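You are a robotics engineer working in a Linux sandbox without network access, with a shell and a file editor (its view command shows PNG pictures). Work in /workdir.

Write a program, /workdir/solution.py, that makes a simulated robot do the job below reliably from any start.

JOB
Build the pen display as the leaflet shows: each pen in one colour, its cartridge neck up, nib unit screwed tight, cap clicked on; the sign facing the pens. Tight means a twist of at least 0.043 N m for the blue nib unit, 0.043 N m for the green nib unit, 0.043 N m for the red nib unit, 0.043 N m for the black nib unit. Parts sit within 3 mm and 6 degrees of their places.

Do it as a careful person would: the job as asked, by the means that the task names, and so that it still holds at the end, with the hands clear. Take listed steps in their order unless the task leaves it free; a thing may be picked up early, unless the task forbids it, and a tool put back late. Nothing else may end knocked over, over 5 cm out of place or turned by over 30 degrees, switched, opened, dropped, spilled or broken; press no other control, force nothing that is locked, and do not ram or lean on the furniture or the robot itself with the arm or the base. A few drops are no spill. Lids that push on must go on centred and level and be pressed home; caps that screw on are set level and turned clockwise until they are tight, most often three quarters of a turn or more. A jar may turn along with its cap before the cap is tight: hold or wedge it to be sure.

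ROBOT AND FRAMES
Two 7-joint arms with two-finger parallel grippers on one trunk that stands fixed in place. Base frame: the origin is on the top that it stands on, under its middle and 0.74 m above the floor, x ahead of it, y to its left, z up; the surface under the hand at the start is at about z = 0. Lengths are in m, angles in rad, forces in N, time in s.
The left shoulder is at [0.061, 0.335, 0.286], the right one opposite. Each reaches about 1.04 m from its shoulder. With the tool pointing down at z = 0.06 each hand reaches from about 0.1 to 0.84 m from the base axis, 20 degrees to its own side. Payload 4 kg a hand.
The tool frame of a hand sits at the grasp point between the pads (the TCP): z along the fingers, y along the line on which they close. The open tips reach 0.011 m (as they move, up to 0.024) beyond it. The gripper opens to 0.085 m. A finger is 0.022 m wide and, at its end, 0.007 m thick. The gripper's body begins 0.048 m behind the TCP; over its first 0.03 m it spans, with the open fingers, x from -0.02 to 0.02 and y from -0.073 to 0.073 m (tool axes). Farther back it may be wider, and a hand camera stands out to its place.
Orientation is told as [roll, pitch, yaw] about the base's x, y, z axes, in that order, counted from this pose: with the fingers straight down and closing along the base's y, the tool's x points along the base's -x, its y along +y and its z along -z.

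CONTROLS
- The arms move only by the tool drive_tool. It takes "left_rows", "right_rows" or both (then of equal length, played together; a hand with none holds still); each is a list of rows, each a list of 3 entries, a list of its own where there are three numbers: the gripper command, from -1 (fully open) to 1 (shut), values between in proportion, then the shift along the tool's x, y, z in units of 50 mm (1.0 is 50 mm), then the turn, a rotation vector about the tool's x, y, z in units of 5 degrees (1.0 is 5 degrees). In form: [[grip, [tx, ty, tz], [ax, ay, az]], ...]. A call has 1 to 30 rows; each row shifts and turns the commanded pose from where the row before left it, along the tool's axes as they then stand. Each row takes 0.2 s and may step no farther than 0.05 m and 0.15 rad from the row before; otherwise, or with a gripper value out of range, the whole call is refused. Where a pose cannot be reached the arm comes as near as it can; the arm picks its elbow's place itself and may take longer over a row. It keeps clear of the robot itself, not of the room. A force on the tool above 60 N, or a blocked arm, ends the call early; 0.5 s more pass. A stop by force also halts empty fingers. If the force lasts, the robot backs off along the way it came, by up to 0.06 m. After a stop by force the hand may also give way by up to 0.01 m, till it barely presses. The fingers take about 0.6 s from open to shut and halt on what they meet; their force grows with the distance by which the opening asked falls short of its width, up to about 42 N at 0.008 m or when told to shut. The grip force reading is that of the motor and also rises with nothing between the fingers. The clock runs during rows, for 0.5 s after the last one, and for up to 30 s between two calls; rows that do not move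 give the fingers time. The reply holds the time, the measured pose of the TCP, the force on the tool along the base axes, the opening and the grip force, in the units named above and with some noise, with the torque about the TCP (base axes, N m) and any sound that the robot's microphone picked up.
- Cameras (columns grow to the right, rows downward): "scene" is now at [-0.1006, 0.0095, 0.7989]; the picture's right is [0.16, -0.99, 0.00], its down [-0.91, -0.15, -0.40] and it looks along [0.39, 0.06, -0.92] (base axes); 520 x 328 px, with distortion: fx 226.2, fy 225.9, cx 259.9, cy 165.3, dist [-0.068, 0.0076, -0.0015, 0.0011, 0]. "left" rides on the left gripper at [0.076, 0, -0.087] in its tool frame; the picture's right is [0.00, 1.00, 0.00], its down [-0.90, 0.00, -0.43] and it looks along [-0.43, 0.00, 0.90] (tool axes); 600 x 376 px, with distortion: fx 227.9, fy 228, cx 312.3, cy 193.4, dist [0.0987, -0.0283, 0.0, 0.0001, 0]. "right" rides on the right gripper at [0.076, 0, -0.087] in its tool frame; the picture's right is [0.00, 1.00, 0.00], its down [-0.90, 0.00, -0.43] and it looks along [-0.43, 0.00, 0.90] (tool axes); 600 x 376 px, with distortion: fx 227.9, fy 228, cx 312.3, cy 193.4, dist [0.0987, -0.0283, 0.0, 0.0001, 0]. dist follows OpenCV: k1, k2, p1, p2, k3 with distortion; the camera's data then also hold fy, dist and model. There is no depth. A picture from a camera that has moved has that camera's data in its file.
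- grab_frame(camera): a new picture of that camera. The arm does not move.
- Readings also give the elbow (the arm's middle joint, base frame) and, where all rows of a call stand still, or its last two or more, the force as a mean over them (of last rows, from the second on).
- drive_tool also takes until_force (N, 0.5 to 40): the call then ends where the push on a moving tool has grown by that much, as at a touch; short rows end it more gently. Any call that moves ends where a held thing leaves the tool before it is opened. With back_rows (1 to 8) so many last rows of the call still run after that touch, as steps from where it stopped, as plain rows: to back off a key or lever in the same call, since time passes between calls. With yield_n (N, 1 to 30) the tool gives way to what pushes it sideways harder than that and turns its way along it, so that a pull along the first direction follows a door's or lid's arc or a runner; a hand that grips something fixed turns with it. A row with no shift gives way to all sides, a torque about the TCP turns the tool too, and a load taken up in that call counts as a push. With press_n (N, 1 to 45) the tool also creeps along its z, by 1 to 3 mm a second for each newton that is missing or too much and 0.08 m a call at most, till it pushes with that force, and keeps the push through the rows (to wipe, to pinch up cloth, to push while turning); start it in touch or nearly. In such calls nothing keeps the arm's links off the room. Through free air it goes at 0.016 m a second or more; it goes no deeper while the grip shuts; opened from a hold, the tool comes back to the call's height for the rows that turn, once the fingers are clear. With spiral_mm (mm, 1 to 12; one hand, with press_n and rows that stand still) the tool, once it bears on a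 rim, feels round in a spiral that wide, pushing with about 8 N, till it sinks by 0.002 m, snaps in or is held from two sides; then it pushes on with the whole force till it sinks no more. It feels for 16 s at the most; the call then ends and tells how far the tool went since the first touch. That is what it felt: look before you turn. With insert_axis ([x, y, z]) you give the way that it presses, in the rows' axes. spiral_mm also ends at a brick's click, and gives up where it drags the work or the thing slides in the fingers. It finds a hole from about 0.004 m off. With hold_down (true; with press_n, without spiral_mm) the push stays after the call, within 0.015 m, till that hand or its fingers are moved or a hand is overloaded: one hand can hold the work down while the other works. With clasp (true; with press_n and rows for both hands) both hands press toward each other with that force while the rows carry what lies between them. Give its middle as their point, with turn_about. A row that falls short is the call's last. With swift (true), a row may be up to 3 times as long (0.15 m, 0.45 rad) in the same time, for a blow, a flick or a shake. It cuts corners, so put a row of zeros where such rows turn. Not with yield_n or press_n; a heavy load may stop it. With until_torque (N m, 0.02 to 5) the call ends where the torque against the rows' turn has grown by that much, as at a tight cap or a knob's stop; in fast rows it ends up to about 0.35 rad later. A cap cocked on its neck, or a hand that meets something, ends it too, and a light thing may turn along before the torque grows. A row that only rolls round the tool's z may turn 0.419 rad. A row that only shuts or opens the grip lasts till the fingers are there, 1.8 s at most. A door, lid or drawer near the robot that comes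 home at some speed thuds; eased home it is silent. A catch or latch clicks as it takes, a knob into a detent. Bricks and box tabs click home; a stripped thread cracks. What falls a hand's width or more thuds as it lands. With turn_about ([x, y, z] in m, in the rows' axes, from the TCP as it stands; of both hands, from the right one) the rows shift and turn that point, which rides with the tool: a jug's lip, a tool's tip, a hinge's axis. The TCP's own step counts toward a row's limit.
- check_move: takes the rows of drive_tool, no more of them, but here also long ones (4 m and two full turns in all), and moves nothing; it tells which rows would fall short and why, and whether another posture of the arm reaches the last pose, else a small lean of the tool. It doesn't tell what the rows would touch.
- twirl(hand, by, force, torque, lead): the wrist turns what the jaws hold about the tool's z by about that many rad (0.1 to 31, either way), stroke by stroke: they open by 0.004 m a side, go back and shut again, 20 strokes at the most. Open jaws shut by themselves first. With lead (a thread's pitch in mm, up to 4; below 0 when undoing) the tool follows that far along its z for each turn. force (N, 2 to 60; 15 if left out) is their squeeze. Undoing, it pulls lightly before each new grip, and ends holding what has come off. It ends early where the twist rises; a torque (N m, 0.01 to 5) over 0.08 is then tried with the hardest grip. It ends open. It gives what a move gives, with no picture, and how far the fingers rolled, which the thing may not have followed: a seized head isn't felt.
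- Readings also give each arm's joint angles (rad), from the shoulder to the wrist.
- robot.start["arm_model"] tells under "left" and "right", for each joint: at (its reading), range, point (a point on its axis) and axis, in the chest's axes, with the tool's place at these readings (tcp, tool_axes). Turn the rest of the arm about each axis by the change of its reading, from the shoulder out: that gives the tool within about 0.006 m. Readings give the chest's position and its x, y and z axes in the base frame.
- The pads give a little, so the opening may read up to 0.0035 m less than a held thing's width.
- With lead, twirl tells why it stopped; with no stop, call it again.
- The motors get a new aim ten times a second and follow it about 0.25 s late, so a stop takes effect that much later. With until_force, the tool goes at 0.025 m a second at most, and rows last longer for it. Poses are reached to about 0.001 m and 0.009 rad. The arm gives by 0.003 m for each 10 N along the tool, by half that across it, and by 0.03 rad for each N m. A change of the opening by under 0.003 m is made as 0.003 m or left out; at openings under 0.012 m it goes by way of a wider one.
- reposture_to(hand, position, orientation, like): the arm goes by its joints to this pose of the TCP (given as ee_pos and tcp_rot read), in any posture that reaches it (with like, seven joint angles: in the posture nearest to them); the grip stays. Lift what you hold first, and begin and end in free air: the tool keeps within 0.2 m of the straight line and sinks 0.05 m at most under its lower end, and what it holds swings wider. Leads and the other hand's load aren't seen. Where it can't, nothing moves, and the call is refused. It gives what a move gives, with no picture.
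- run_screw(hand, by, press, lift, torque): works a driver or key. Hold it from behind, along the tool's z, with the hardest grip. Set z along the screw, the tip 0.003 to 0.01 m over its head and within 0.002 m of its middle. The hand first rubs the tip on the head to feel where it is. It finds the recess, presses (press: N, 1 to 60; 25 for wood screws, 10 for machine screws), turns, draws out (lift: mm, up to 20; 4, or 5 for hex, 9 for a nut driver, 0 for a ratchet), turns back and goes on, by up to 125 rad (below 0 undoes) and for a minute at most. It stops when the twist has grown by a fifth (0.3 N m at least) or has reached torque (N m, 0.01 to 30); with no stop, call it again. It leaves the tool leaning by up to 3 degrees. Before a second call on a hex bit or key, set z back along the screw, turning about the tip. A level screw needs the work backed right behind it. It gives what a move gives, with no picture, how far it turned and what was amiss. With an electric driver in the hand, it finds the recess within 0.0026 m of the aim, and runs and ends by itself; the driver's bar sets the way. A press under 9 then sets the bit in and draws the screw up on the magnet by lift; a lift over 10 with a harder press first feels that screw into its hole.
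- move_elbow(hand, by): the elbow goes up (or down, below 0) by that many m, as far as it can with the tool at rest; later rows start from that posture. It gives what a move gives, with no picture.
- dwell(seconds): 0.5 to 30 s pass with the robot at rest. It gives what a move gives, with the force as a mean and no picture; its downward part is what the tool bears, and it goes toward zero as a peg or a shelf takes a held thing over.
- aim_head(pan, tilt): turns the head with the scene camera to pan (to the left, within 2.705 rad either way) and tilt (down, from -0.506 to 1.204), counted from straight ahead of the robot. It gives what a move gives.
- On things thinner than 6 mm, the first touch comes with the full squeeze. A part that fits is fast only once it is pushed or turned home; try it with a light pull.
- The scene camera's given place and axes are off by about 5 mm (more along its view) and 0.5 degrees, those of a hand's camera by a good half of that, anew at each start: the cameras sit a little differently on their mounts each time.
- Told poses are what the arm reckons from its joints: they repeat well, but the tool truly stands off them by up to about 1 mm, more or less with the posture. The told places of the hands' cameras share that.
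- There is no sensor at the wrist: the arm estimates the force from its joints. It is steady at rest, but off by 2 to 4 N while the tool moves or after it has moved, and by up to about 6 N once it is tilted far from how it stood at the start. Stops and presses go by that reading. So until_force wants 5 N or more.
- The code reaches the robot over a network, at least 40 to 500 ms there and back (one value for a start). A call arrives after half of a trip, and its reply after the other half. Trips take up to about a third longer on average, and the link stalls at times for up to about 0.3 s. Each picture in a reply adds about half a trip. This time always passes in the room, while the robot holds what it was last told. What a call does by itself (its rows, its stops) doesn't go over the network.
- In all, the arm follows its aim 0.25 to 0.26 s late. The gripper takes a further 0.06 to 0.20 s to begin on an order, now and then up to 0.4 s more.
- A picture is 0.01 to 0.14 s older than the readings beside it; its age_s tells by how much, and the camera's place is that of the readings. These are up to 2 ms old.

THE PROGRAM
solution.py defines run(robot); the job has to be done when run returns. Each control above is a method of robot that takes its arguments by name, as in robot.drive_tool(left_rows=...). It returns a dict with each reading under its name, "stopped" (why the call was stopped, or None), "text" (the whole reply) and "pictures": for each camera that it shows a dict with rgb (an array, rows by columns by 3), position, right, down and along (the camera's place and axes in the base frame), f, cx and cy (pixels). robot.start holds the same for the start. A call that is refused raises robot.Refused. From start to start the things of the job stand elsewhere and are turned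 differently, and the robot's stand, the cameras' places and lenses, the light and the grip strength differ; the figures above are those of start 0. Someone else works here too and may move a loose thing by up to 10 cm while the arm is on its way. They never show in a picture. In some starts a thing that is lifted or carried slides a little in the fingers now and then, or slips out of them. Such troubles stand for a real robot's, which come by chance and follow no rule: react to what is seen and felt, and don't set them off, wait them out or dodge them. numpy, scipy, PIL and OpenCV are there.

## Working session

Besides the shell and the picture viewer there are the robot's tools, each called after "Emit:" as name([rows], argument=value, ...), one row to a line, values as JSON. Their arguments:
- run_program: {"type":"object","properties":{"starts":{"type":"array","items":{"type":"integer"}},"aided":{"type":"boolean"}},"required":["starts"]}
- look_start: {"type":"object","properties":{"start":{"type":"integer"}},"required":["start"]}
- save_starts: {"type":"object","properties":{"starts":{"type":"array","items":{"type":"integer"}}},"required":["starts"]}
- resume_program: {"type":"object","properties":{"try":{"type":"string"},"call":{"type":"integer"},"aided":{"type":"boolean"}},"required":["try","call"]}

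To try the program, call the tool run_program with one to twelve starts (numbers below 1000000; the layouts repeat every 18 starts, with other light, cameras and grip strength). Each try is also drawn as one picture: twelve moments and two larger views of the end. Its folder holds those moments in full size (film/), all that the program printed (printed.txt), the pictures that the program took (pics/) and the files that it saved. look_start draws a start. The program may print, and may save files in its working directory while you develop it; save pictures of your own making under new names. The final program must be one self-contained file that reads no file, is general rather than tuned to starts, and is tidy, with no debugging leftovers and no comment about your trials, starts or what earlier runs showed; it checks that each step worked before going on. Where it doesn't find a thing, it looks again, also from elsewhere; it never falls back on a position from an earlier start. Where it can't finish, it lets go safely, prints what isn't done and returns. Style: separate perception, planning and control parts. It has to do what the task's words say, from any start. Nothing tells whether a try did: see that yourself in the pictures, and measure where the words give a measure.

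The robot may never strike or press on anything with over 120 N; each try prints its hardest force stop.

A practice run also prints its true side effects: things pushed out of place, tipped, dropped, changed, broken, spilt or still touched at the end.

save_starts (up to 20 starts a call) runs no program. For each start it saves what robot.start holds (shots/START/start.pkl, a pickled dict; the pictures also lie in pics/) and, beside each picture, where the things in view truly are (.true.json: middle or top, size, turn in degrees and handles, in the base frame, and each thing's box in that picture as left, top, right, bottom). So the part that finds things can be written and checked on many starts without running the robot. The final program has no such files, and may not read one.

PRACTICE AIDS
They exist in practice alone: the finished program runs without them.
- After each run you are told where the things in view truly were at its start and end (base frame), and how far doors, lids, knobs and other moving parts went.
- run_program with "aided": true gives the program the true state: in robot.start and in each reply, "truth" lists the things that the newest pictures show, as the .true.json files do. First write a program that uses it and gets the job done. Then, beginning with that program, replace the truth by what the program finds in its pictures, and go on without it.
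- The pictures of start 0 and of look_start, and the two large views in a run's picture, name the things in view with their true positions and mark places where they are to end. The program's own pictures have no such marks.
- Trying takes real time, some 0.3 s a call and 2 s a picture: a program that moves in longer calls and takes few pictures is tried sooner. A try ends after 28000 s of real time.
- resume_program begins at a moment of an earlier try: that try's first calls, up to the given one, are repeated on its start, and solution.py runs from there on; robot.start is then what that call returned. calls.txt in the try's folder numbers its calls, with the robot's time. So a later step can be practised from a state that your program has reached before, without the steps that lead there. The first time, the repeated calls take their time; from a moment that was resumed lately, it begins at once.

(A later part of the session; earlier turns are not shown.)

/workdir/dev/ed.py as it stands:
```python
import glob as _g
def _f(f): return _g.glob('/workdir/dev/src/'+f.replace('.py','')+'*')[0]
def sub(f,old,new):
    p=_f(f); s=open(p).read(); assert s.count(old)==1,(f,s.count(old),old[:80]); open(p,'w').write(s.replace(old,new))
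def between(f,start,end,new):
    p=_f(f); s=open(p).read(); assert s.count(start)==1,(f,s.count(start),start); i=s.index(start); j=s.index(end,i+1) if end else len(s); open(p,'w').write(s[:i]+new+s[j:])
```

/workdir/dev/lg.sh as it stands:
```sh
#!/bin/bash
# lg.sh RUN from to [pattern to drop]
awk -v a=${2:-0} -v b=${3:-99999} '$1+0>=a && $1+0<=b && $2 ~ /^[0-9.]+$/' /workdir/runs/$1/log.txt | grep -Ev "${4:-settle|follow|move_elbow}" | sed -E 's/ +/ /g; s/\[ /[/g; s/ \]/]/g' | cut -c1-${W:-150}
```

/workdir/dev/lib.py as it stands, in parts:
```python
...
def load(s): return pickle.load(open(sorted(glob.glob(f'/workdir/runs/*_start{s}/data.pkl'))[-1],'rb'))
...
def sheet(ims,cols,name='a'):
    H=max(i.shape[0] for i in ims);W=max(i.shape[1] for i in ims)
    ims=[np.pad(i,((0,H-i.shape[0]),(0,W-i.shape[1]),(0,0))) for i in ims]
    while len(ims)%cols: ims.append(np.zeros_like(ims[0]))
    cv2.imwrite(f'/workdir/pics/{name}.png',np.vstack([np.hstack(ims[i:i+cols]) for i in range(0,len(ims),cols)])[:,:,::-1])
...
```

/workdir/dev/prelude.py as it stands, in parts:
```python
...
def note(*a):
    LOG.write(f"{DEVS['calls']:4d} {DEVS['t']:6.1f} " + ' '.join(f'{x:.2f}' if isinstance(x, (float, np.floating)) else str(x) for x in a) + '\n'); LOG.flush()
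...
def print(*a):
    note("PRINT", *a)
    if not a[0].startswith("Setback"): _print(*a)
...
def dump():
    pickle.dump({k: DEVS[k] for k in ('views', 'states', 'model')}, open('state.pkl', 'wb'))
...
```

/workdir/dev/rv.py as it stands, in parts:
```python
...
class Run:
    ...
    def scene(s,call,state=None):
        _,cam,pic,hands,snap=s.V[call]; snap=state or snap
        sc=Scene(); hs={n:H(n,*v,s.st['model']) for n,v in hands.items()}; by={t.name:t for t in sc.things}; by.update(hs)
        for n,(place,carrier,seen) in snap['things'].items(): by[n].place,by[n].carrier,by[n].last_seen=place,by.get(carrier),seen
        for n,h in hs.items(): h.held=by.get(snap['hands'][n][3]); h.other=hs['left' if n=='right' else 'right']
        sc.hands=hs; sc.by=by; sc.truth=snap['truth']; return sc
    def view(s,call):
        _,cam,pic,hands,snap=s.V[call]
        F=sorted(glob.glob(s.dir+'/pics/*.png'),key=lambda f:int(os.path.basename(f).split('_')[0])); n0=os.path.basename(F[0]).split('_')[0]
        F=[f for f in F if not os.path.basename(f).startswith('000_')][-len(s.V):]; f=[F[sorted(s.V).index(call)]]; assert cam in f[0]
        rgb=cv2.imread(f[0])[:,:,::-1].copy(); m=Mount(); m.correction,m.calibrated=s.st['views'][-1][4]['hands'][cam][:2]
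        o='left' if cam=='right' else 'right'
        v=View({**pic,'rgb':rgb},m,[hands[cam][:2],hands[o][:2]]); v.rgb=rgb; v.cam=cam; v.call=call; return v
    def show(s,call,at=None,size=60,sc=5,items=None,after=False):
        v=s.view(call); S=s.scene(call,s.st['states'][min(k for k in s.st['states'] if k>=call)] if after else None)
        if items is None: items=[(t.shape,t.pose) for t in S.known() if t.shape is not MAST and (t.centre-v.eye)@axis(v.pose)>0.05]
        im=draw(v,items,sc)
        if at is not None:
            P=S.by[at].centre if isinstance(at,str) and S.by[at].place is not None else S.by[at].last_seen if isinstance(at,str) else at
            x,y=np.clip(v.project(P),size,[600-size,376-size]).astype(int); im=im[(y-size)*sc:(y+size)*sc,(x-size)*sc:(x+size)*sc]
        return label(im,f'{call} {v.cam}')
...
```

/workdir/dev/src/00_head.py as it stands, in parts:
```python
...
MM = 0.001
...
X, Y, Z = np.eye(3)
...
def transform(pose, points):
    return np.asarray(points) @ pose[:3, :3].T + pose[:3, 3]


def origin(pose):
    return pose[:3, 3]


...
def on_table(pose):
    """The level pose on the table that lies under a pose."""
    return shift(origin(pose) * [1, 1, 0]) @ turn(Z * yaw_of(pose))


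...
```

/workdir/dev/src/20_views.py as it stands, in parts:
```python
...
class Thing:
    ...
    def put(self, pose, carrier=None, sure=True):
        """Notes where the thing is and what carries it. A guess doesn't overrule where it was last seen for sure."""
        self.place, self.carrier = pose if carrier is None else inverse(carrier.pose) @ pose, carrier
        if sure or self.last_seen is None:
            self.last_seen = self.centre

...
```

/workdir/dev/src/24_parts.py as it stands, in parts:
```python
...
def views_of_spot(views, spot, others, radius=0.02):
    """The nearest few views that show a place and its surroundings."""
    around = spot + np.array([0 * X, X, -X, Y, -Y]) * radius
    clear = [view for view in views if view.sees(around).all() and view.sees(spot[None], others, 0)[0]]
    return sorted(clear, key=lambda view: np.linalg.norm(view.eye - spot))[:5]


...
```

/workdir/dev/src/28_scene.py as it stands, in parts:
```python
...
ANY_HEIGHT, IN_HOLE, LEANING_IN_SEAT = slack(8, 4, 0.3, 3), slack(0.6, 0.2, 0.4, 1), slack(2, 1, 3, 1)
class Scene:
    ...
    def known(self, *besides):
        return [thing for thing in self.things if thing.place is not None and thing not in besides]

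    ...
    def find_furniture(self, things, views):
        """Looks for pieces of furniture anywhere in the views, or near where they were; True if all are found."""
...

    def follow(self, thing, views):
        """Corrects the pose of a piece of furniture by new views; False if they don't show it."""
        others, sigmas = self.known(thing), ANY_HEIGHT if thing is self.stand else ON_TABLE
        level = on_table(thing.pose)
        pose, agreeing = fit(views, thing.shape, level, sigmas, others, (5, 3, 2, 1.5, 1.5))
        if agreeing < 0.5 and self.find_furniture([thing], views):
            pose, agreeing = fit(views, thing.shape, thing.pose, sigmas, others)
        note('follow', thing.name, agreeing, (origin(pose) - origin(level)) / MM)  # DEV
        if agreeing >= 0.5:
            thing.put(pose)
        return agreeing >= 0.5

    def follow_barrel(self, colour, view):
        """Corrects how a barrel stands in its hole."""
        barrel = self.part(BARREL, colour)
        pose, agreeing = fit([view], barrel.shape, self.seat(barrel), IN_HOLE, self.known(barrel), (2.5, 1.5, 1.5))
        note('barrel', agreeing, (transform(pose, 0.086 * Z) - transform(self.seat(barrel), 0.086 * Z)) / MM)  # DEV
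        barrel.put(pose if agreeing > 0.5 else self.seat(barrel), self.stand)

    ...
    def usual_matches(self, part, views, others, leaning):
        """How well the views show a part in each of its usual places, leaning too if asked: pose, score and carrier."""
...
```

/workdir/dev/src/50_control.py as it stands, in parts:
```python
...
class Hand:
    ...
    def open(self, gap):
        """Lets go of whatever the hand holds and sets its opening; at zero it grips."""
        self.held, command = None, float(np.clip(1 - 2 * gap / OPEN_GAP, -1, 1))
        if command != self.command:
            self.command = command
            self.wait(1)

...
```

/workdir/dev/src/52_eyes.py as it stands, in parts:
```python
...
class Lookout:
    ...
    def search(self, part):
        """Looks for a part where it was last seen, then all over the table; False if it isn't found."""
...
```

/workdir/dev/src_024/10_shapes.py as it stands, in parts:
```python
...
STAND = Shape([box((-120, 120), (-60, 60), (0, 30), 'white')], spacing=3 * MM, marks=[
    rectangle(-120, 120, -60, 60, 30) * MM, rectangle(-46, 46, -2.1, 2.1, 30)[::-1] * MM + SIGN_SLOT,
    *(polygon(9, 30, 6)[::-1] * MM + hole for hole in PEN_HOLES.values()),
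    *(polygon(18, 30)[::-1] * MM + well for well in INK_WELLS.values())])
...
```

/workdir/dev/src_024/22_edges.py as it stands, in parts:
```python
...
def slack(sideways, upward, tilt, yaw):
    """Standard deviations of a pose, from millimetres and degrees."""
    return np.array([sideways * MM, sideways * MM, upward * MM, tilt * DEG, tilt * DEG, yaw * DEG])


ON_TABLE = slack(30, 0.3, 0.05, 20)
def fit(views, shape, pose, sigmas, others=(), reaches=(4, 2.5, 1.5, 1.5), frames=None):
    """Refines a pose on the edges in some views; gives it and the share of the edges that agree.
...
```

View /workdir/pics/a.png

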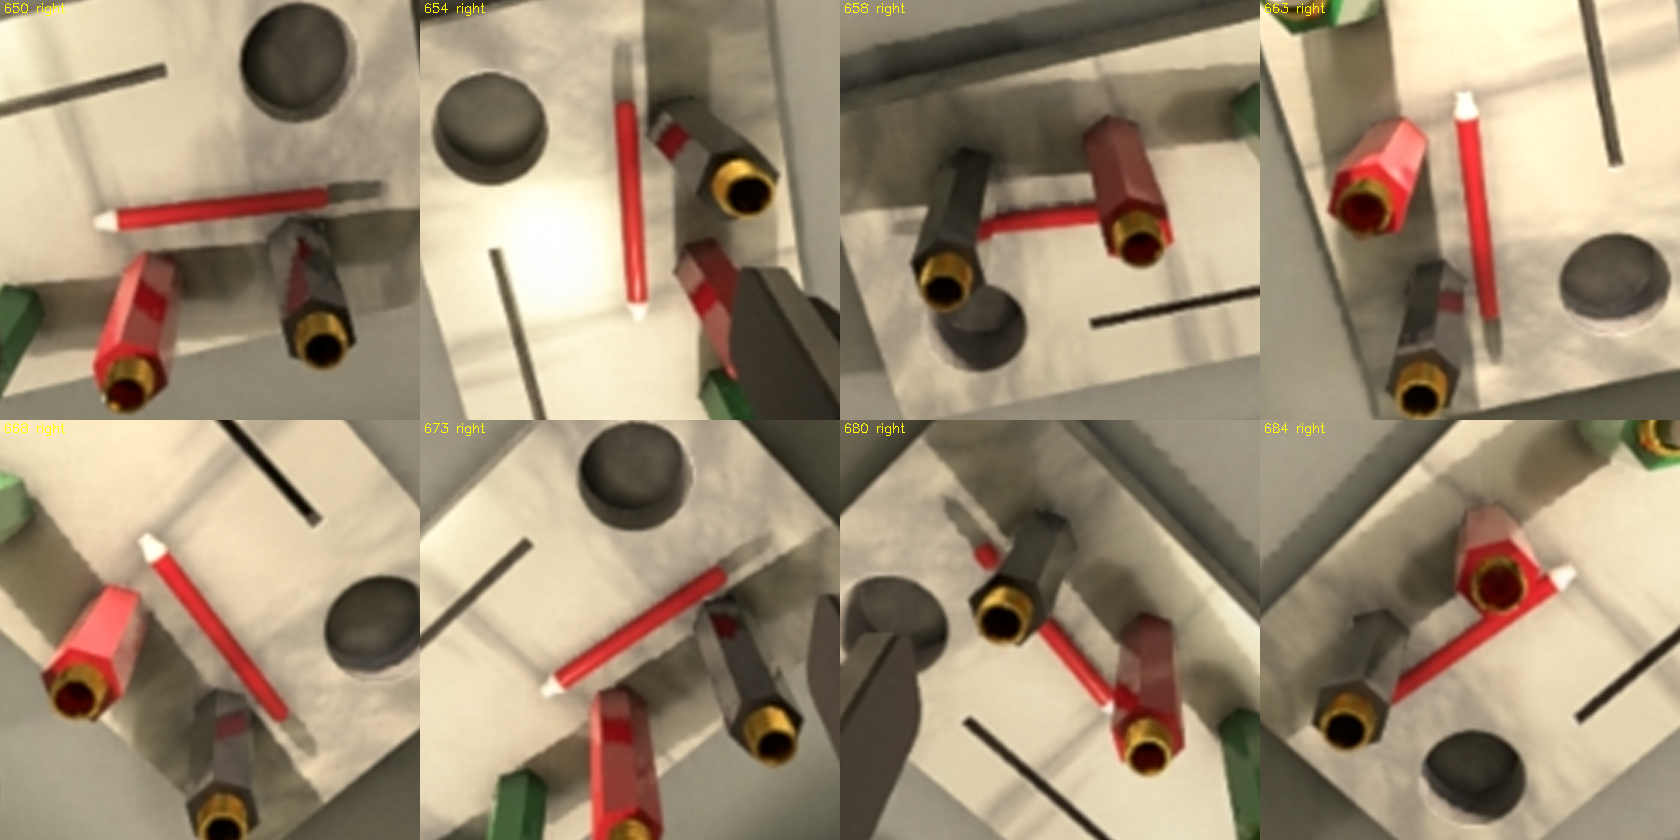

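```bash
cd /workdir; export OMP_NUM_THREADS=1 OPENBLAS_NUM_THREADS=1; cat > /tmp/c7.py <<'E'
exec(open('/workdir/dev/rv.py').read().split("if __name__")[0])
r=Run('024_start109'); cs=[c for c in sorted(r.V) if 871<c<=1016]
P=np.array([.183,.405,.079])
for i in range(0,len(cs),4):
    V=[r.view(c) for c in cs[i:i+4]]; S=r.scene(cs[i]); p=S.by['red cartridge']
    print(cs[i:i+4],[v.cam[0] for v in V],V[0].eye,len(views_of_spot(V,P,S.known(),8*MM)),[round(m[1],2) for m in S.usual_matches(p,V,S.known(),True)])
E
time python /tmp/c7.py; cat dev/top.py | head -30
```

```text
[877, 882, 886, 890] ['l', 'l', 'l', 'l'] [ 0.38 -0.02  0.23] 0 []
[894, 898, 902, 909] ['l', 'l', 'l', 'r'] [0.33 0.03 0.23] 0 []
[914, 920, 924, 928] ['r', 'r', 'r', 'r'] [ 0.39 -0.02  0.23] 0 []
[932, 936, 940, 945] ['r', 'r', 'r', 'r'] [ 0.37 -0.16  0.23] 0 []
[950, 957, 961, 967] ['r', 'r', 'r', 'l'] [ 0.19 -0.    0.23] 1 []
[971, 975, 979, 985] ['l', 'l', 'l', 'r'] [0.3  0.27 0.24] 0 [0.08, 0.14, -0.01, 0.09, 0.02, 0.06]
[989, 993, 997, 1003] ['r', 'r', 'r', 'l'] [ 0.3  -0.34  0.23] 0 []
[1007, 1011, 1016] ['l', 'l', 'l'] [0.39 0.48 0.24] 1 []
"""top view of a scene"""
def top(S, extra=(), k=1500, x0=0.05, y0=-0.68, w=0.6, h=0.62):
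    im=np.full((int(h*k),int(w*k),3),225,np.uint8)
    def px(P): return np.int32(np.c_[(y0+w-P[:,1])*k,(x0+h-P[:,0])*k])
    for t in sorted(S.known(),key=lambda t:(t.kind is not None,t.centre[2])):
        if t.shape is MAST: continue
        for p in t.shape.pieces:
            hull=cv2.convexHull(px(transform(t.pose,p.corners))); cv2.fillConvexPoly(im,hull,COLOURS[p.material]); cv2.polylines(im,[hull],True,(0,0,0),1)
    for P,c in extra: cv2.polylines(im,[cv2.convexHull(px(P))],True,c,1)
    return im
real	0m1.402s
user	0m1.290s
sys	0m0.092s
```

```bash
cd /workdir; cat > /tmp/e1.py <<'E'
exec(open('/workdir/dev/ed.py').read())
between('52_eyes','SWEEP = (','\n\n\nclass Lookout','SWEEP = np.mgrid[0.17:0.4:0.21, -0.5:0.51:0.2].reshape(2, -1).T')
E
python /tmp/e1.py; grep -n -A2 SWEEP dev/src/52_eyes.py | head; for s in 111 125; do echo $s; grep -n "teal sign" runs/024_start$s/log.txt | sed -n 2p | cut -c1-60; a=$(grep "== teal sign 1" runs/024_start$s/log.txt | awk '{print $1}'); W=130 dev/lg.sh 024_start$s $a 9999 "settle|move_elbow|check"; done
```

```text
10:SWEEP = np.mgrid[0.17:0.4:0.21, -0.5:0.51:0.2].reshape(2, -1).T
11-
12-
--
118:        places = [*SWEEP, *(thing.centre[:2] for thing in (self.scene.stand, self.scene.rack, self.scene.board))]
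119-        if part.last_seen is not None:
120-            places = sorted([part.last_seen[:2], *places], key=lambda place: np.linalg.norm(place - part.last_seen[:2]))
111
634:1323 2470.3 == teal sign 1
1323 2470.3 follow stand 0.99 [0.14 0.04 -0.16]
1323 2470.3 seated purple ink bottle 0.76 [-0. 0.16 -0.04] 0.60
1323 2470.3 seated orange ink bottle 0.81 [1.31 -0.57 -0.5] 1.77
1323 2470.3 == teal sign 1
1331 2485.7 follow rack 1.00 [0.55 0.38 0.35]
1331 2485.7 confirm teal sign True at [393.26 79.57 61.64] tilt 0
1332 2485.7 take teal sign left 0.20 4.00 0.00 17.00
1338 2495.7 shut 2.90 3.00 [0.39 0.02 -0.82]
1339 2498.3 == teal sign 2
1346 2508.2 inspect teal sign 1.00 d[-0.03 0.22 0.71] r[0.06 -0.36 -0.15] at [331.04 37.96 298.33] tilt 45
1352 2520.3 follow stand 0.98 [-0.17 -0.96 -0.11]
1352 2520.3 hover left [0.24 -0.91 0.04]
1357 2527.8 corner -1 0 [0.6 -0.43 21.88]
1360 2531.7 corner -1 0.90 [-0.4 -1.33 21.78]
1363 2535.7 corner -1 -0.90 [0.1 1.17 21.68]
1366 2539.6 corner -1 1.70 [0.5 -1.63 21.78]
1369 2543.4 corner -1 -1.70 [-0.5 1.57 21.78]
1372 2547.2 corner -1 0.40 [-0. -0.73 21.88]
1375 2551.0 corner -1 -0.40 [0.2 0.87 21.48]
1378 2555.0 corner -1 2.50 [0.5 -2.83 21.48]
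1381 2558.9 corner -1 -2.50 [0.9 2.37 21.38]
1384 2562.7 corner -1 3.30 [-0.8 -3.43 21.48]
1387 2566.5 corner -1 -3.30 [0.2 2.47 21.58]
1388 2567.8 PRINT Setback: the teal sign did not go in.
1388 2567.8 == teal sign 3
1394 2579.0 inspect teal sign 1.00 d[1.1 -0.24 -0.] r[0.45 0.79 -0.] at [331.63 38.9 298.89] tilt 45
1400 2590.3 follow stand 0.98 [0.11 0.39 -0.05]
1400 2590.3 hover left [-0.06 0.2 0.12]
1405 2596.8 corner -1 0 [-0.13 -0.21 21.2]
1408 2600.7 corner -1 0.90 [-0.33 -1.61 21.8]
1411 2605.4 corner -1 -0.90 [-0.23 0.29 13.9]
1412 2607.4 levelled [-1.86 0.39 13.81] [-0.18 -0.21 -0.01]
1413 2609.6 lowered [-0.06 1.39 -0.49]
1436 2650.9 follow stand 0.94 [0.12 0.37 -0.11]
1436 2650.9 seated teal sign 0.56 [-1.67 -0.39 0.45] 0.64
1438 2656.4 PRINT The display is built.
1438 2656.4 real 3024.77 cpu 147.53
125
701:1489 2579.8 == teal sign 1
1489 2579.8 follow stand 0.99 [0.3 0.06 -0.06]
1489 2579.8 seated purple ink bottle 0.72 [0.38 -1.73 -1.03] 2.04
1489 2579.8 seated orange ink bottle 0.81 [1.58 -1.01 -0.98] 3.18
1489 2579.8 == teal sign 1
1497 2591.2 follow rack 1.00 [0.2 -0.66 0.67]
1497 2591.2 confirm teal sign True at [392.2 128.58 61.24] tilt 0
1498 2591.2 take teal sign left 0.03 4.00 0.00 17.00
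1504 2600.1 shut 2.90 3.00 [-0.51 0.07 -0.12]
1505 2601.8 == teal sign 2
1512 2610.2 inspect teal sign 1.00 d[2.13 0.46 -0.24] r[-0.03 0.77 -0.01] at [331.9 39.42 298.91] tilt 45
1519 2621.8 follow stand 0.98 [-1.2 -0.61 0.02]
1519 2621.8 hover left [-1.05 -0.41 -0.]
1524 2627.4 corner 1 0 [0.48 -0.69 22.12]
1527 2630.8 corner 1 0.90 [-0.82 -0.49 22.12]
1530 2634.2 corner 1 -0.90 [0.18 1.01 22.12]
1533 2637.6 corner 1 1.70 [-1.12 -1.19 22.12]
1536 2640.9 corner 1 -1.70 [0.68 1.31 22.02]
1539 2644.2 corner 1 0.40 [-0.12 -0.79 21.92]
1542 2647.4 corner 1 -0.40 [0.08 1.01 22.02]
1545 2650.9 corner 1 2.50 [-1.92 -2.19 21.92]
1548 2654.3 corner 1 -2.50 [1.48 2.01 22.12]
1551 2657.9 corner 1 3.30 [-2.22 -2.19 22.12]
1554 2661.3 corner 1 -3.30 [2.28 3.01 21.92]
1555 2662.4 PRINT Setback: the teal sign did not go in.
1555 2662.4 == teal sign 3
1561 2673.4 inspect teal sign 1.00 d[-0.28 0.1 -0.2] r[-0.03 -0.36 0.03] at [329.22 38.48 299.53] tilt 45
1568 2685.1 follow stand 1.00 [0.06 -0.16 -0.13]
1568 2685.1 hover left [0.13 -0.29 -0.13]
1573 2690.7 corner 1 0 [-0.02 -0.49 22.48]
1576 2694.1 corner 1 0.90 [-0.12 -1.69 22.28]
1579 2697.5 corner 1 -0.90 [1.08 0.61 14.08]
1580 2699.3 levelled [1.45 -0.08 14.68] [0.02 0.07 -0.06]
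1581 2701.8 lowered [1.05 0.02 0.28]
1602 2737.8 follow stand 0.85 [1.04 -0.47 -1.83]
1602 2737.8 seated teal sign 0.52 [-2.37 0.36 0.13] 1.02
1605 2744.4 PRINT The display is built.
1605 2744.4 real 3195.61 cpu 164.99
```

```bash
cd /workdir; for s in 020 021 024; do for d in runs/${s}_*; do echo -n "$(basename $d): "; grep -E " corner " $d/log.txt | awk '{printf "%s/%s ", $4,$5}'; echo; done; done
```

```text
020_start40: -1/0 
020_start43: 
020_start45: 
020_start46: 
020_start47: -1/0 
020_start48: -1/0 -1/0 
020_start49: -1/0 -1/0.90 
020_start51: -1/0 
020_start52: 1/0 
020_start53: 
020_start55: 
021_start43: 1/0 
021_start45: 
021_start46: 1/0 1/0.90 
021_start53: 1/0 1/0.90 
021_start54: -1/0 -1/0.90 
021_start55: 1/0 
021_start56: -1/0 
021_start57: 1/0 1/0.90 
021_start59: 1/0 1/0.90 1/-0.90 1/1.80 1/-1.80 1/2.70 1/-2.70 1/3.60 1/-3.60 1/0 
021_start60: 1/0 
021_start62: 1/0 1/0.90 
021_start68: 1/0 1/0.90 1/-0.90 
024_start109: 1/0 
024_start110: 
024_start111: -1/0 -1/0.90 -1/-0.90 -1/1.70 -1/-1.70 -1/0.40 -1/-0.40 -1/2.50 -1/-2.50 -1/3.30 -1/-3.30 -1/0 -1/0.90 -1/-0.90 
024_start112: -1/0 
024_start113: 1/0 1/0.90 1/-0.90 1/1.70 1/-1.70 1/0.40 
024_start114: 1/0 1/0.90 
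024_start117: 1/0 1/0.90 
024_start118: 1/0 
024_start121: 1/0 1/0.90 1/-0.90 1/1.70 1/-1.70 
024_start123: 
024_start124: -1/0 
024_start125: 1/0 1/0.90 1/-0.90 1/1.70 1/-1.70 1/0.40 1/-0.40 1/2.50 1/-2.50 1/3.30 1/-3.30 1/0 1/0.90 1/-0.90 
```

```bash
cd /workdir; a=$(grep "shut on nothing" runs/024_start125/log.txt | head -1| awk '{print $1}'); W=190 dev/lg.sh 024_start125 $((a-22)) $((a+25)) "settle|move_elbow|check"; echo; a=$(grep "could not be looked" runs/024_start121/log.txt | head -1| awk '{print $1}'); W=190 dev/lg.sh 024_start121 $((a-12)) $((a+40)) "settle|move_elbow"; echo; a=$(grep "did not go in" runs/024_start113/log.txt | head -1| awk '{print $1}'); W=150 dev/lg.sh 024_start113 $((a-62)) $((a+25)) "settle|move_elbow|check"
```

```text
 865 1571.5 follow stand 0.85 [-2.23 -0.53 6.56]
 865 1571.5 barrel 0.04 [-0.12 -0.07 -0.]
 865 1571.5 hover right [-2.13 0.61 6.63]
 865 1571.5 own view 0.76 [-1.66 -1.46] d[1.18 -1.11 -0.11] r[2.09 0.78 -0.02]
 870 1578.2 lowered green nib unit [0. 0. 0.] [0.47 -0.55 5.26]
 872 1580.8 == green nib unit 7
 876 1583.0 follow stand 0.87 [-0.16 0.5 6.55]
 876 1583.0 barrel 0.02 [0.34 0.1 -0.]
 876 1583.0 hover right [-0.06 0.58 0.03]
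 883 1608.7 ! right twirl the grip shut on nothing []
 883 1608.7 twirl 0.87 the grip shut on nothing 0.00 [-0.41 0.09 2.93]
 884 1610.1 PRINT Setback: the green nib unit did not come tight.
 884 1610.1 == green nib unit 8
 903 1638.0 follow stand 0.89 [4.07 0.63 -0.15]
 903 1638.0 found green nib unit 0.68 at [302.45 -95.79 35.87] tilt 102
 903 1638.0 == green nib unit 9

1069 1858.0 shut 17.50 17.50 [0.18 0.21 0.6]
1071 1860.4 == blue cap 3
1076 1867.7 PRINT Setback: the blue cap could not be looked at.
1076 1867.7 == blue cap 4
1078 1871.1 PRINT Setback: the blue cap could not be looked at.
1078 1871.1 == blue cap 5
1079 1880.0 ! right reposture_to []
1082 1887.0 ! left reposture_to []
1089 1896.1 inspect blue cap 0.81 d[0.21 -0.25 -0.12] r[0.02 0.18 0.] at [329.81 16.08 278.81] tilt 45
1093 1900.5 inspect2 0.81 d[-0. -0.03 -0.] r[-0.24 -0. 0.] d[0.23 0. -0.] r[0. 0. 0.]
1099 1908.6 follow stand 1.00 [-0.04 -0.08 -0.18]
1099 1908.6 barrel 0.10 [-0.44 0.96 0.]
1099 1908.6 hover left [-0.41 -0.05 -0.61]
1099 1908.6 own view 0.67 [0.37 0.58] d[-0.61 0.27 0.26] r[0.23 1.13 -0.]
1104 1916.7 lowered blue cap [0. 0. 0.] [-0.26 -0.61 1.59]
1106 1919.3 == blue cap 6
1110 1921.8 follow stand 1.00 [-0.12 -0.23 -0.16]
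1110 1921.8 barrel 0.07 [0.32 -0.74 0.]
1110 1921.8 hover left [-0.02 -0.16 0.07]

 365 654.0 shut 6.80 6.80 [0.27 0.5 0.41]
 366 656.1 == black cartridge 2
 372 666.1 inspect black cartridge 0.81 d[-0.3 -0.38 -0.06] r[0.07 -0.28 0.02] at [328.55 26.32 284.54] tilt 45
 376 671.9 inspect2 0.63 d[0. -1.17 -0.] r[0.53 0. 0.] d[-0.24 0. -0.45] r[-0. 0.13 0.01]
 382 682.4 follow stand 0.99 [0.05 0.71 -0.55]
 382 682.4 barrel 0.83 [-0.47 -0.42 -0.02]
 382 682.4 hover left [-0.44 0.15 -0.61]
 382 682.4 own view 0.44 [0.2 0.19] d[-0.22 0.17 0.11] r[-0.17 1.36 -0.05]
 387 689.7 lowered black cartridge [0. 0. 0.] [0.33 0.28 60.17]
 390 694.0 lowered black cartridge [1.2 0. 0.] [1.93 -0.62 59.97]
 393 698.4 lowered black cartridge [-1.2 0. 0.] [-0.87 0.48 59.97]
 396 702.6 lowered black cartridge [0. 1.2 0.] [0.23 0.88 60.07]
 399 706.9 lowered black cartridge [-0. -1.2 0.] [0.23 -1.12 59.97]
 402 711.2 lowered black cartridge [1.34 1.34 0.] [1.23 1.48 60.17]
 405 715.5 lowered black cartridge [-1.34 -1.34 0.] [-1.27 -1.02 59.67]
 408 719.8 lowered black cartridge [-1.34 1.34 0.] [-1.27 1.38 59.87]
 411 724.1 lowered black cartridge [1.34 -1.34 0.] [2.13 -1.92 59.77]
 414 728.4 lowered black cartridge [2.8 0. 0.] [3.23 -0.12 59.37]
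 417 732.7 lowered black cartridge [-2.8 0. 0.] [-2.97 0.18 59.87]
 420 737.9 lowered black cartridge [0. 2.8 0.] [0.83 2.68 51.87]
 423 742.3 lowered black cartridge [-0. -2.8 0.] [0.43 -4.02 51.97]
 424 743.6 PRINT Setback: the black cartridge did not go in.
 424 743.6 == black cartridge 3
 431 755.2 inspect black cartridge 0.80 d[11.13 -0.33 -0.77] r[0.07 10.74 0.06] at [334.94 26.1 284.91] tilt 46
 435 761.1 inspect2 0.59 d[-0. -1.11 -0.01] r[0.93 0. -0.17] d[-0.02 0. -0.33] r[0.02 0.03 0.09]
 441 770.2 follow stand 0.96 [-0.03 -0.13 -0.27]
 441 770.2 barrel 0.74 [-0. -0.01 -0.05]
 441 770.2 hover left [0.31 0.38 0.13]
 441 770.2 own view 0.86 [-0.86 3.31] d[-2.94 -0.67 0.36] r[0.7 -0.44 -0.07]
```

```bash
cd /workdir; export OMP_NUM_THREADS=1 OPENBLAS_NUM_THREADS=1; cat > /tmp/s2.py <<'E'
import glob,re,os,collections
st=collections.defaultdict(list); Z=[]
for d in sorted(glob.glob('/workdir/runs/02[014]*')):
    cur=None
    for l in open(d+'/log.txt'):
        m=re.search(r'lowered \w+ (cartridge|nib unit|cap) \[(.*?)\]',l)
        if m:
            if all(float(x)==0 for x in m[2].split()): st[m[1]].append(1)
            else: st[m[1]][-1]+=1
        m=re.search(r'(\d+) +\S+ follow stand (\S+) \[(.*?)\]',l)
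        if m and abs(float(m[3].split()[2]))>2: Z.append((os.path.basename(d),m[1],m[2],m[3]))
for k,v in st.items(): print(k,sorted(collections.Counter(v).items()))
for z in Z: print(z)
E
python /tmp/s2.py; cat > /tmp/v1.py <<'E'
exec(open('/workdir/dev/rv.py').read().split("if __name__")[0])
r=Run('024_start125')
S=r.scene(865); S2=r.scene(876)
sheet([r.show(865,sc=2,items=[(STAND,on_table(S.stand.pose))]),r.show(865,sc=2,items=[(STAND,S2.stand.pose)])],1)
E
python /tmp/v1.py; sed -n 60,164p dev/src/22_edges.py
```

```text
cartridge [(1, 126), (2, 3), (3, 1), (4, 1), (13, 1)]
nib unit [(1, 111), (2, 6), (3, 3), (4, 1), (5, 1), (6, 2), (7, 1), (13, 1)]
cap [(1, 89), (2, 16), (3, 1), (4, 2)]
('020_start53', '153', '0.60', ' 2.92  3.98 -2.28')
('020_start53', '186', '0.25', '-0.43 -1.41  2.03')
('021_start53', '1251', '0.98', ' 0.35 -0.44  2.39')
('024_start125', '865', '0.85', '-2.23 -0.53  6.56')
('024_start125', '876', '0.87', '-0.16  0.5   6.55')
def slack(sideways, upward, tilt, yaw):
    """Standard deviations of a pose, from millimetres and degrees."""
    return np.array([sideways * MM, sideways * MM, upward * MM, tilt * DEG, tilt * DEG, yaw * DEG])


ON_TABLE = slack(30, 0.3, 0.05, 20)


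def fit(views, shape, pose, sigmas, others=(), reaches=(4, 2.5, 1.5, 1.5), frames=None):
    """Refines a pose on the edges in some views; gives it and the share of the edges that agree.

    With frames, one for each view, the pose is counted in the frame and the shape moves with it.
    """
    frames = frames or [np.eye(4)] * len(views)
    pivot, change, agreeing = transform(pose, shape.centre), np.zeros(6), []
    for reach in reaches:
        normal, pull = np.diag(sigmas ** -2.0), -change / sigmas ** 2
        agreeing = []
        for view, frame in zip(views, frames):
            edges = measure_edges(view, shape, frame @ nudged(pose, pivot, change), reach, others)
            rows = edges.rows(transform(frame, pivot + change[:3])) @ np.kron(np.eye(2), frame[:3, :3])
            weighted = rows.T * edges.weights(reach)
            normal, pull = normal + weighted @ rows, pull + weighted @ edges.offsets
            agreeing += list(edges.found & (np.abs(edges.offsets) < 1))
        change = change + np.linalg.solve(normal, pull)
    return nudged(pose, pivot, change), sum(agreeing) / max(len(agreeing), 12)


MOUNT_ERROR, ARM_ERROR, AT_REST = slack(4, 4, 0.4, 0.4), slack(0.5, 0.5, 0.1, 0.1), slack(30, 0.2, 0.05, 20)


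def sighting(view, seen, expected, others):
    """How far a view shows the stand from where it is expected, and the weight matrix of that finding."""
    edges = measure_edges(view, STAND, seen, 1.5, others)
    rows = edges.rows(origin(seen))
    weighted = rows.T * edges.weights(1.5)
    covariance = np.linalg.inv(weighted @ rows + np.diag(slack(50, 50, 10, 10) ** -2.0))
    apart = np.r_[origin(seen) - origin(expected), rotation_of(seen @ inverse(expected))]
    return apart + covariance @ weighted @ edges.offsets, np.linalg.inv(covariance + np.diag(ARM_ERROR ** 2))


def reconcile(mount, expected, sightings):
    """A camera's mount and the stand's pose on which the sightings agree, and how many of them do."""
    sigmas = np.r_[MOUNT_ERROR, AT_REST]
    so_far = np.r_[origin(mount.correction), rotation_of(mount.correction), np.zeros(6)]
    change = np.zeros(12)
    for tolerance in (np.inf, 100, 40, 20, 20):
        normal, pull, agreeing = np.diag(sigmas ** -2.0), -so_far / sigmas ** 2, 0
        for view, (apart, weight) in sightings.items():
            rows = np.hstack([-np.kron(np.eye(2), view.pose[:3, :3]), np.eye(6)])
            rows[:3, 3:6] = skew(origin(expected) - view.eye) @ view.pose[:3, :3]
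            miss = apart - rows @ change
            trust = 1 / (1 + miss @ weight @ miss / tolerance)
            normal, pull = normal + trust * rows.T @ weight @ rows, pull + trust * rows.T @ weight @ apart
            agreeing += trust > 0.5
        change = np.linalg.solve(normal, pull)
    correction = mount.correction @ nudged(np.eye(4), np.zeros(3), change[:6])
    return correction, nudged(expected, origin(expected), change[6:]), agreeing


MAP_STEP = 3 * MM
MAP_X, MAP_Y = np.arange(0, 0.78, MAP_STEP), np.arange(-0.81, 0.66, MAP_STEP)


def map_points(height):
    """The cells of a map of the table, at a height above it."""
    x, y = np.meshgrid(MAP_X, MAP_Y, indexing='ij')
    return np.stack([x, y, np.full_like(x, height)], axis=-1)


def edge_map(views, height, mix):
    """The mean direction of the steps in brightness or colour on a level plane, as a vector for each map cell."""
    points = map_points(height)
    total, count = np.zeros(points.shape[:2] + (2,), np.float32), np.zeros(points.shape[:2], np.float32)
    for view in views:
        pixels = view.project(points)
        seen = cv2.erode(sample(view.open_mask, pixels), np.ones((3, 3)))
        level = cv2.GaussianBlur(sample(view.image, pixels) @ np.float32(mix), (0, 0), 0.7)
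        slope = np.stack(np.gradient(level), axis=-1)
        total += slope / np.hypot(np.linalg.norm(slope, axis=-1), 7)[..., None] * seen[..., None]
        count += seen
    return cv2.GaussianBlur(total / (count[..., None] + 0.5), (0, 0), 0.8)


def match_marks(views, shape, yaws, count=3):
    """The poses on the table at which a shape's level marks best match the pictures, with scores, the best first."""
    points, along = shape.edges[:2]
    level = (np.abs(along[:, 2]) < 0.01) & (points[:, 2] < 0.1)
    points, inward = points[level], np.cross(Z, along[level])
    heights, layers = np.unique(points[:, 2].round(4), return_inverse=True)
    mix = contrast(shape.materials[:1], shape.materials[-1:], [COLOURS['grey']])[0]
    maps = np.concatenate([edge_map(views, height, mix) for height in heights], axis=-1)
    half = int(np.linalg.norm(points[:, :2], axis=1).max() / MAP_STEP) + 1
    maps = np.pad(maps, ((half, half), (half, half), (0, 0))).transpose(2, 0, 1).copy()
    best, best_yaw = np.full((len(MAP_X), len(MAP_Y)), -np.inf), np.zeros((len(MAP_X), len(MAP_Y)))
    for yaw in yaws:
        cells = np.round(transform(turn(Z * yaw), points) / MAP_STEP).astype(int) + half
        score = np.zeros(best.shape, np.float32)
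        for (i, j, _), layer, direction in zip(cells, layers, transform(turn(Z * yaw), inward) / len(points)):
            for k in (0, 1):
                score = cv2.scaleAdd(maps[2 * layer + k, i:i + len(MAP_X), j:j + len(MAP_Y)], direction[k], score)
        best_yaw[score > best] = yaw
        best = np.maximum(best, score)
    peaks = sorted(map(tuple, np.argwhere(best == ndimage.maximum_filter(best, 25))), key=lambda cell: -best[cell])
    return [(shift([MAP_X[i], MAP_Y[j], 0]) @ turn(Z * best_yaw[i, j]), float(best[i, j])) for i, j in peaks[:count]]
```

View /workdir/pics/a.png

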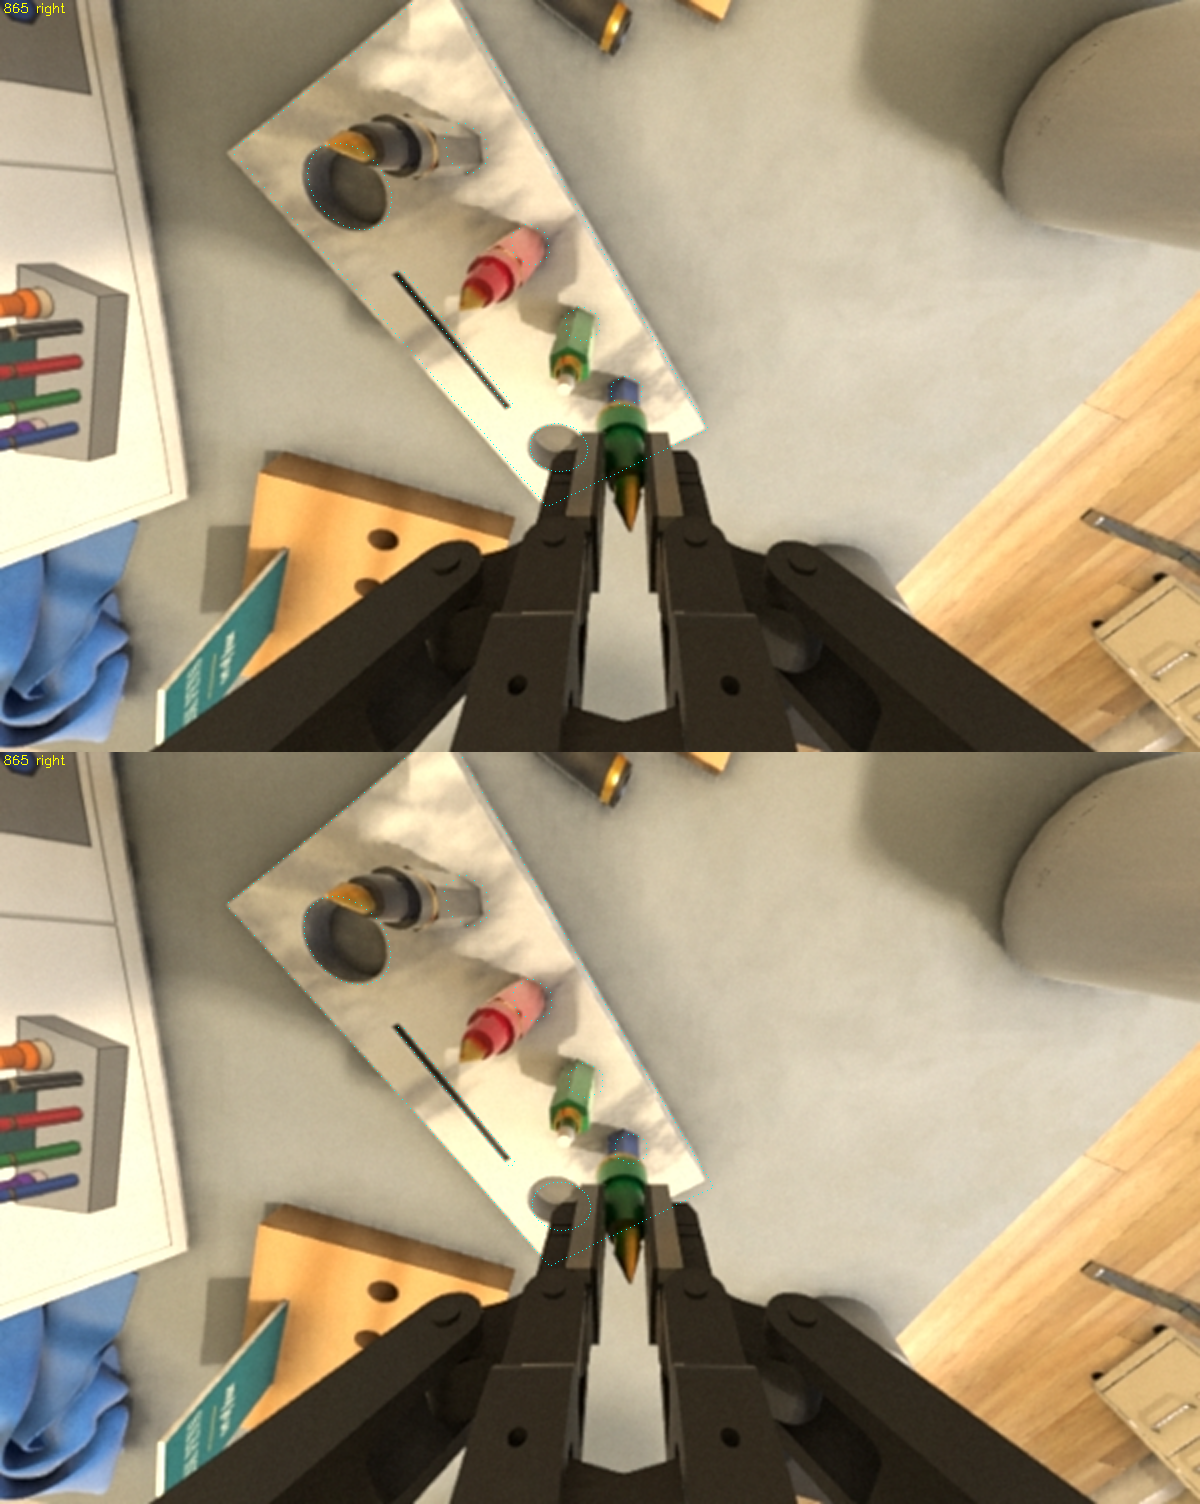

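```bash
cd /workdir; export OMP_NUM_THREADS=1 OPENBLAS_NUM_THREADS=1; cat > /tmp/c8.py <<'E'
exec(open('/workdir/dev/rv.py').read().split("if __name__")[0])
import re
R=[]
for d in sorted(glob.glob('/workdir/runs/02[14]*')):
    n=os.path.basename(d); r=Run(n)
    for l in open(d+'/log.txt'):
        m=re.match(r'\s*(\d+)\s+\S+ hover',l)
        if not m or int(m[1]) not in r.V: continue
        c=int(m[1]); v=r.view(c); S=r.scene(c); lv=on_table(S.stand.pose); o=S.known(S.stand)
        a=fit([v],STAND,lv,ANY_HEIGHT,o,(5,3,2,1.5,1.5)); b=fit([v],STAND,lv,ANY_HEIGHT,o,(2,1.5,1.5,1.5))
        P=np.array([0,-.03,.09])
        R.append((n,c,a[1],b[1],(transform(a[0],P)-transform(lv,P))/MM,(transform(b[0],P)-transform(lv,P))/MM))
pickle.dump(R,open('/tmp/fol.pkl','wb'))
print(len(R))
for n,c,a,b,p,q in R:
    if np.linalg.norm(p-q)>.6: print(n,c,round(a,2),round(b,2),p,q)
E
time python /tmp/c8.py
```

```text
661
021_start43 1281 0.89 0.9 [-0.27  0.32  0.63] [ 0.3  -0.12  0.17]
021_start62 1410 0.74 0.94 [-1.32 -1.75  1.2 ] [ 0.93 -1.22  0.42]
024_start125 865 0.85 0.8 [-2.19 -0.71  6.52] [-1.97 -0.3   5.37]
024_start125 876 0.87 0.36 [-0.08  0.4   6.54] [ 0.62  0.88 -2.33]
real	0m33.898s
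user	0m32.650s
sys	0m0.816s
```

```bash
cd /workdir; export OMP_NUM_THREADS=1 OPENBLAS_NUM_THREADS=1; sed -n 1,58p dev/src/22_edges.py; cat > /tmp/c9.py <<'E'
exec(open('/workdir/dev/rv.py').read().split("if __name__")[0])
R=pickle.load(open('/tmp/fol.pkl','rb')); print(np.percentile([r[4][2] for r in R],[0,1,5,50,95,99,99.6]))
for n,cs,c0 in (('024_start125',(865,876),865),('021_start62',(1410,),1410),('021_start53',(1251,),1251)):
  r=Run(n)
  for c in cs:
    if c not in r.V: continue
    v=r.view(c); S=r.scene(c0); lv=on_table(S.stand.pose); o=S.known(S.stand); P=np.array([0,-.03,.09])
    for sz in (4,1,.5,.2,.05):
      for re in ((5,3,2,1.5,1.5),(2,1.5,1.5,1.5)):
        a=fit([v],STAND,lv,slack(8,sz,.3 if sz>.4 else .05,3),o,re); print(n,c,sz,re[0],round(a[1],2),(transform(a[0],P)-transform(lv,P))/MM)
E
python /tmp/c9.py
```

```text
def contrast(inner, outer, beyond):
    """For each edge, a mix of red, green and blue that is high on its inner side and blind to shadows outside."""
    inside = unit(np.reshape([COLOURS[name] for name in inner], (-1, 3)))
    outside = unit(np.reshape([COLOURS.get(name, seen) for name, seen in zip(outer, beyond)], (-1, 3)))
    outside[inner == 'wood'] = unit(COLOURS['grey'])
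    lighter = np.isin(inner, ('white', 'grey')) * (outer == '') + 1.0 * (outer == 'black') - 1.0 * (inner == 'black')
    return unit(inside - outside * np.sum(inside * outside, axis=1, keepdims=True) + lighter[:, None] * 0.4)


@dataclass
class Edges:
    """Model points on edges, how far off the picture shows each edge, and how that changes as the point moves."""
    points: np.ndarray
    slopes: np.ndarray
    offsets: np.ndarray
    found: np.ndarray

    def rows(self, pivot):
        """How each edge moves in the picture with a shift of the shape and a turn about a pivot."""
        return np.c_[self.slopes, np.cross(self.points - pivot, self.slopes)]

    def weights(self, reach):
        """How much each edge counts: outliers little, and many edges together no more than a few dozen."""
        weights = self.found / (1 + (self.offsets / max(0.5, reach / 4)) ** 2)
        return weights / (0.4 ** 2 * (1 + weights.sum() / 60))


def measure_edges(view, shape, pose, reach, others):
    """Looks for a shape's edges within so many pixels of where a pose puts them."""
    eye = transform(inverse(pose), view.eye)
    pixel = np.linalg.norm(eye - shape.centre) / view.focal[0]
    points, across, inner, outer = shape.outline(eye, 0.7 * pixel)
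    points, across = transform(pose, points), across @ pose[:3, :3].T
    seen = view.sees(points, others)
    points, across, inner, outer = points[seen], across[seen], inner[seen], outer[seen]
    pixels = view.project(points)
    jacobian = (view.project(points[:, None] + 1e-5 * np.eye(3)) - pixels[:, None]) / 1e-5
    along = np.einsum('nk,nkj->nj', np.cross(across, points - view.eye), jacobian)
    normals = unit(along[:, ::-1] * [1, -1])
    normals *= np.sign(np.einsum('nk,nkj,nj->n', across, jacobian, normals))[:, None]
    steps = np.arange(-reach - 1, reach + 1.01, 0.5)
    profiles = sample(view.image, pixels[:, None] + steps[:, None] * normals[:, None])
    levels = np.einsum('nsc,nc->ns', profiles, contrast(inner, outer, profiles[:, -1]))
    drops, steps = levels[:, :-2] - levels[:, 2:], steps[1:-1]
    peaks = (drops[:, 1:-1] >= drops[:, :-2]) & (drops[:, 1:-1] >= drops[:, 2:])
    merit = np.where(peaks, drops[:, 1:-1], 0) * np.exp(-0.5 * (steps[1:-1] / reach) ** 2)
    best, index = merit.argmax(1) + 1, np.arange(len(points))
    before, peak, after = (drops[index, best + k] for k in (-1, 0, 1))
    offsets = steps[best] + 0.25 * np.clip((after - before) / np.maximum(2 * peak - before - after, 1e-6), -1, 1)
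    return Edges(points, np.einsum('nkj,nj->nk', jacobian, normals), offsets, merit.max(1, initial=0) > 3)


def nudged(pose, pivot, change):
    """A pose after a shift and a turn about a pivot, given as six numbers."""
    return shift(pivot + change[:3]) @ turn(change[3:]) @ shift(-pivot) @ pose

[-1.71 -0.73 -0.52 -0.11  0.33  0.73  1.96]
024_start125 865 4 5 0.85 [-2.19 -0.71  6.52]
024_start125 865 4 2 0.8 [-1.97 -0.3   5.37]
024_start125 865 1 5 0.7 [-0.66 -0.56  3.25]
024_start125 865 1 2 0.75 [-1.5  -0.29  3.51]
024_start125 865 0.5 5 0.94 [1.75 0.63 0.09]
024_start125 865 0.5 2 0.74 [-0.1   0.    0.95]
024_start125 865 0.2 5 0.95 [1.84 1.07 0.13]
024_start125 865 0.2 2 0.64 [1.61 0.96 0.2 ]
024_start125 865 0.05 5 0.94 [1.89 1.1  0.  ]
024_start125 865 0.05 2 0.62 [1.68 0.94 0.01]
024_start125 876 4 5 0.85 [-2.28 -0.13  6.57]
024_start125 876 4 2 0.85 [-1.97 -0.52  5.83]
024_start125 876 1 5 0.89 [-1.75 -0.53  4.8 ]
024_start125 876 1 2 0.78 [-1.78 -0.9   4.35]
024_start125 876 0.5 5 0.79 [ 0.97 -0.48  0.65]
024_start125 876 0.5 2 0.68 [-1.54 -1.31  1.64]
024_start125 876 0.2 5 0.9 [1.71 1.38 0.14]
024_start125 876 0.2 2 0.44 [-0.09 -0.9   0.08]
024_start125 876 0.05 5 0.91 [1.77 1.42 0.  ]
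024_start125 876 0.05 2 0.43 [-0.07 -0.92  0.  ]
021_start62 1410 4 5 0.74 [-1.32 -1.75  1.2 ]
021_start62 1410 4 2 0.94 [ 0.93 -1.22  0.42]
021_start62 1410 1 5 0.75 [-1.29 -1.66  1.  ]
021_start62 1410 1 2 0.94 [ 0.94 -1.2   0.37]
021_start62 1410 0.5 5 0.68 [-1.2  -1.35  0.69]
021_start62 1410 0.5 2 0.94 [ 0.95 -1.19  0.28]
021_start62 1410 0.2 5 0.64 [-0.78 -1.29  0.19]
021_start62 1410 0.2 2 0.94 [ 1.05 -1.19  0.13]
021_start62 1410 0.05 5 0.6 [-0.7  -1.38  0.02]
021_start62 1410 0.05 2 0.94 [ 1.08 -1.2   0.02]
021_start53 1251 4 5 0.98 [-0.7   0.03  2.3 ]
021_start53 1251 4 2 0.98 [-0.7   0.05  2.23]
021_start53 1251 1 5 0.96 [-0.47  0.16  1.35]
021_start53 1251 1 2 0.96 [-0.53  0.12  1.43]
021_start53 1251 0.5 5 0.91 [-0.11  0.32  0.46]
021_start53 1251 0.5 2 0.93 [-0.19  0.25  0.51]
021_start53 1251 0.2 5 0.83 [0.71 0.83 0.07]
021_start53 1251 0.2 2 0.84 [0.65 0.74 0.11]
021_start53 1251 0.05 5 0.83 [0.74 0.88 0.  ]
021_start53 1251 0.05 2 0.84 [0.68 0.79 0.  ]
```

```bash
cd /workdir; export OMP_NUM_THREADS=1 OPENBLAS_NUM_THREADS=1; cat > /tmp/e1.py <<'E'
exec(open('/workdir/dev/ed.py').read())
between('28_scene','    def follow(self','    def follow_barrel','''    def follow(self, thing, views):
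        """Corrects the pose of a piece of furniture by new views; False if they don't show it.

        The stand may seem a little higher or lower than it is, which takes up the errors of the arm.
        """
        others, sigmas = self.known(thing), ANY_HEIGHT if thing is self.stand else ON_TABLE
        level, wide, narrow = on_table(thing.pose), (5, 3, 2, 1.5, 1.5), (2, 1.5, 1.5, 1.5)
        ways = [(sigmas, wide)] + [(sigmas, narrow), (ON_TABLE, wide)] * (thing is self.stand)
        pose, agreeing = max((fit(views, thing.shape, level, give, others, reaches) for give, reaches in ways),
                             key=lambda match: match[1].__round__(1) - (abs(origin(match[0])[2]) > 3 * MM))
        if agreeing < 0.5 and self.find_furniture([thing], views):
            pose, agreeing = fit(views, thing.shape, thing.pose, sigmas, others)
        note('follow', thing.name, agreeing, (origin(pose) - origin(level)) / MM)  # DEV
        if agreeing >= 0.5:
            thing.put(pose)
        return agreeing >= 0.5

'''.replace('match[1].__round__(1)','round(match[1], 1)'))
E
python /tmp/e1.py; cat > /tmp/c8.py <<'E'
exec(open('/workdir/dev/rv.py').read().split("if __name__")[0])
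runs={}
for n,c,a,b,p,q in pickle.load(open('/tmp/fol.pkl','rb')):
    r=runs.get(n) or Run(n); runs={n:r}
    v=r.view(c); S=r.scene(c); lv=on_table(S.stand.pose); ok=S.follow(S.stand,[v]); P=np.array([0,-.03,.09])
    d=(transform(S.stand.pose,P)-transform(lv,P))/MM
    if np.linalg.norm(d-p)>.5: print(n,c,ok,round(a,2),p,d)
E
time python /tmp/c8.py
```

```text
021_start62 1410 True 0.74 [-1.32 -1.75  1.2 ] [ 0.93 -1.22  0.42]
024_start125 865 True 0.85 [-2.19 -0.71  6.52] [1.8  1.04 0.23]
024_start125 876 True 0.87 [-0.08  0.4   6.54] [3.45 1.17 0.68]
real	0m49.984s
user	0m48.244s
sys	0m0.951s
```

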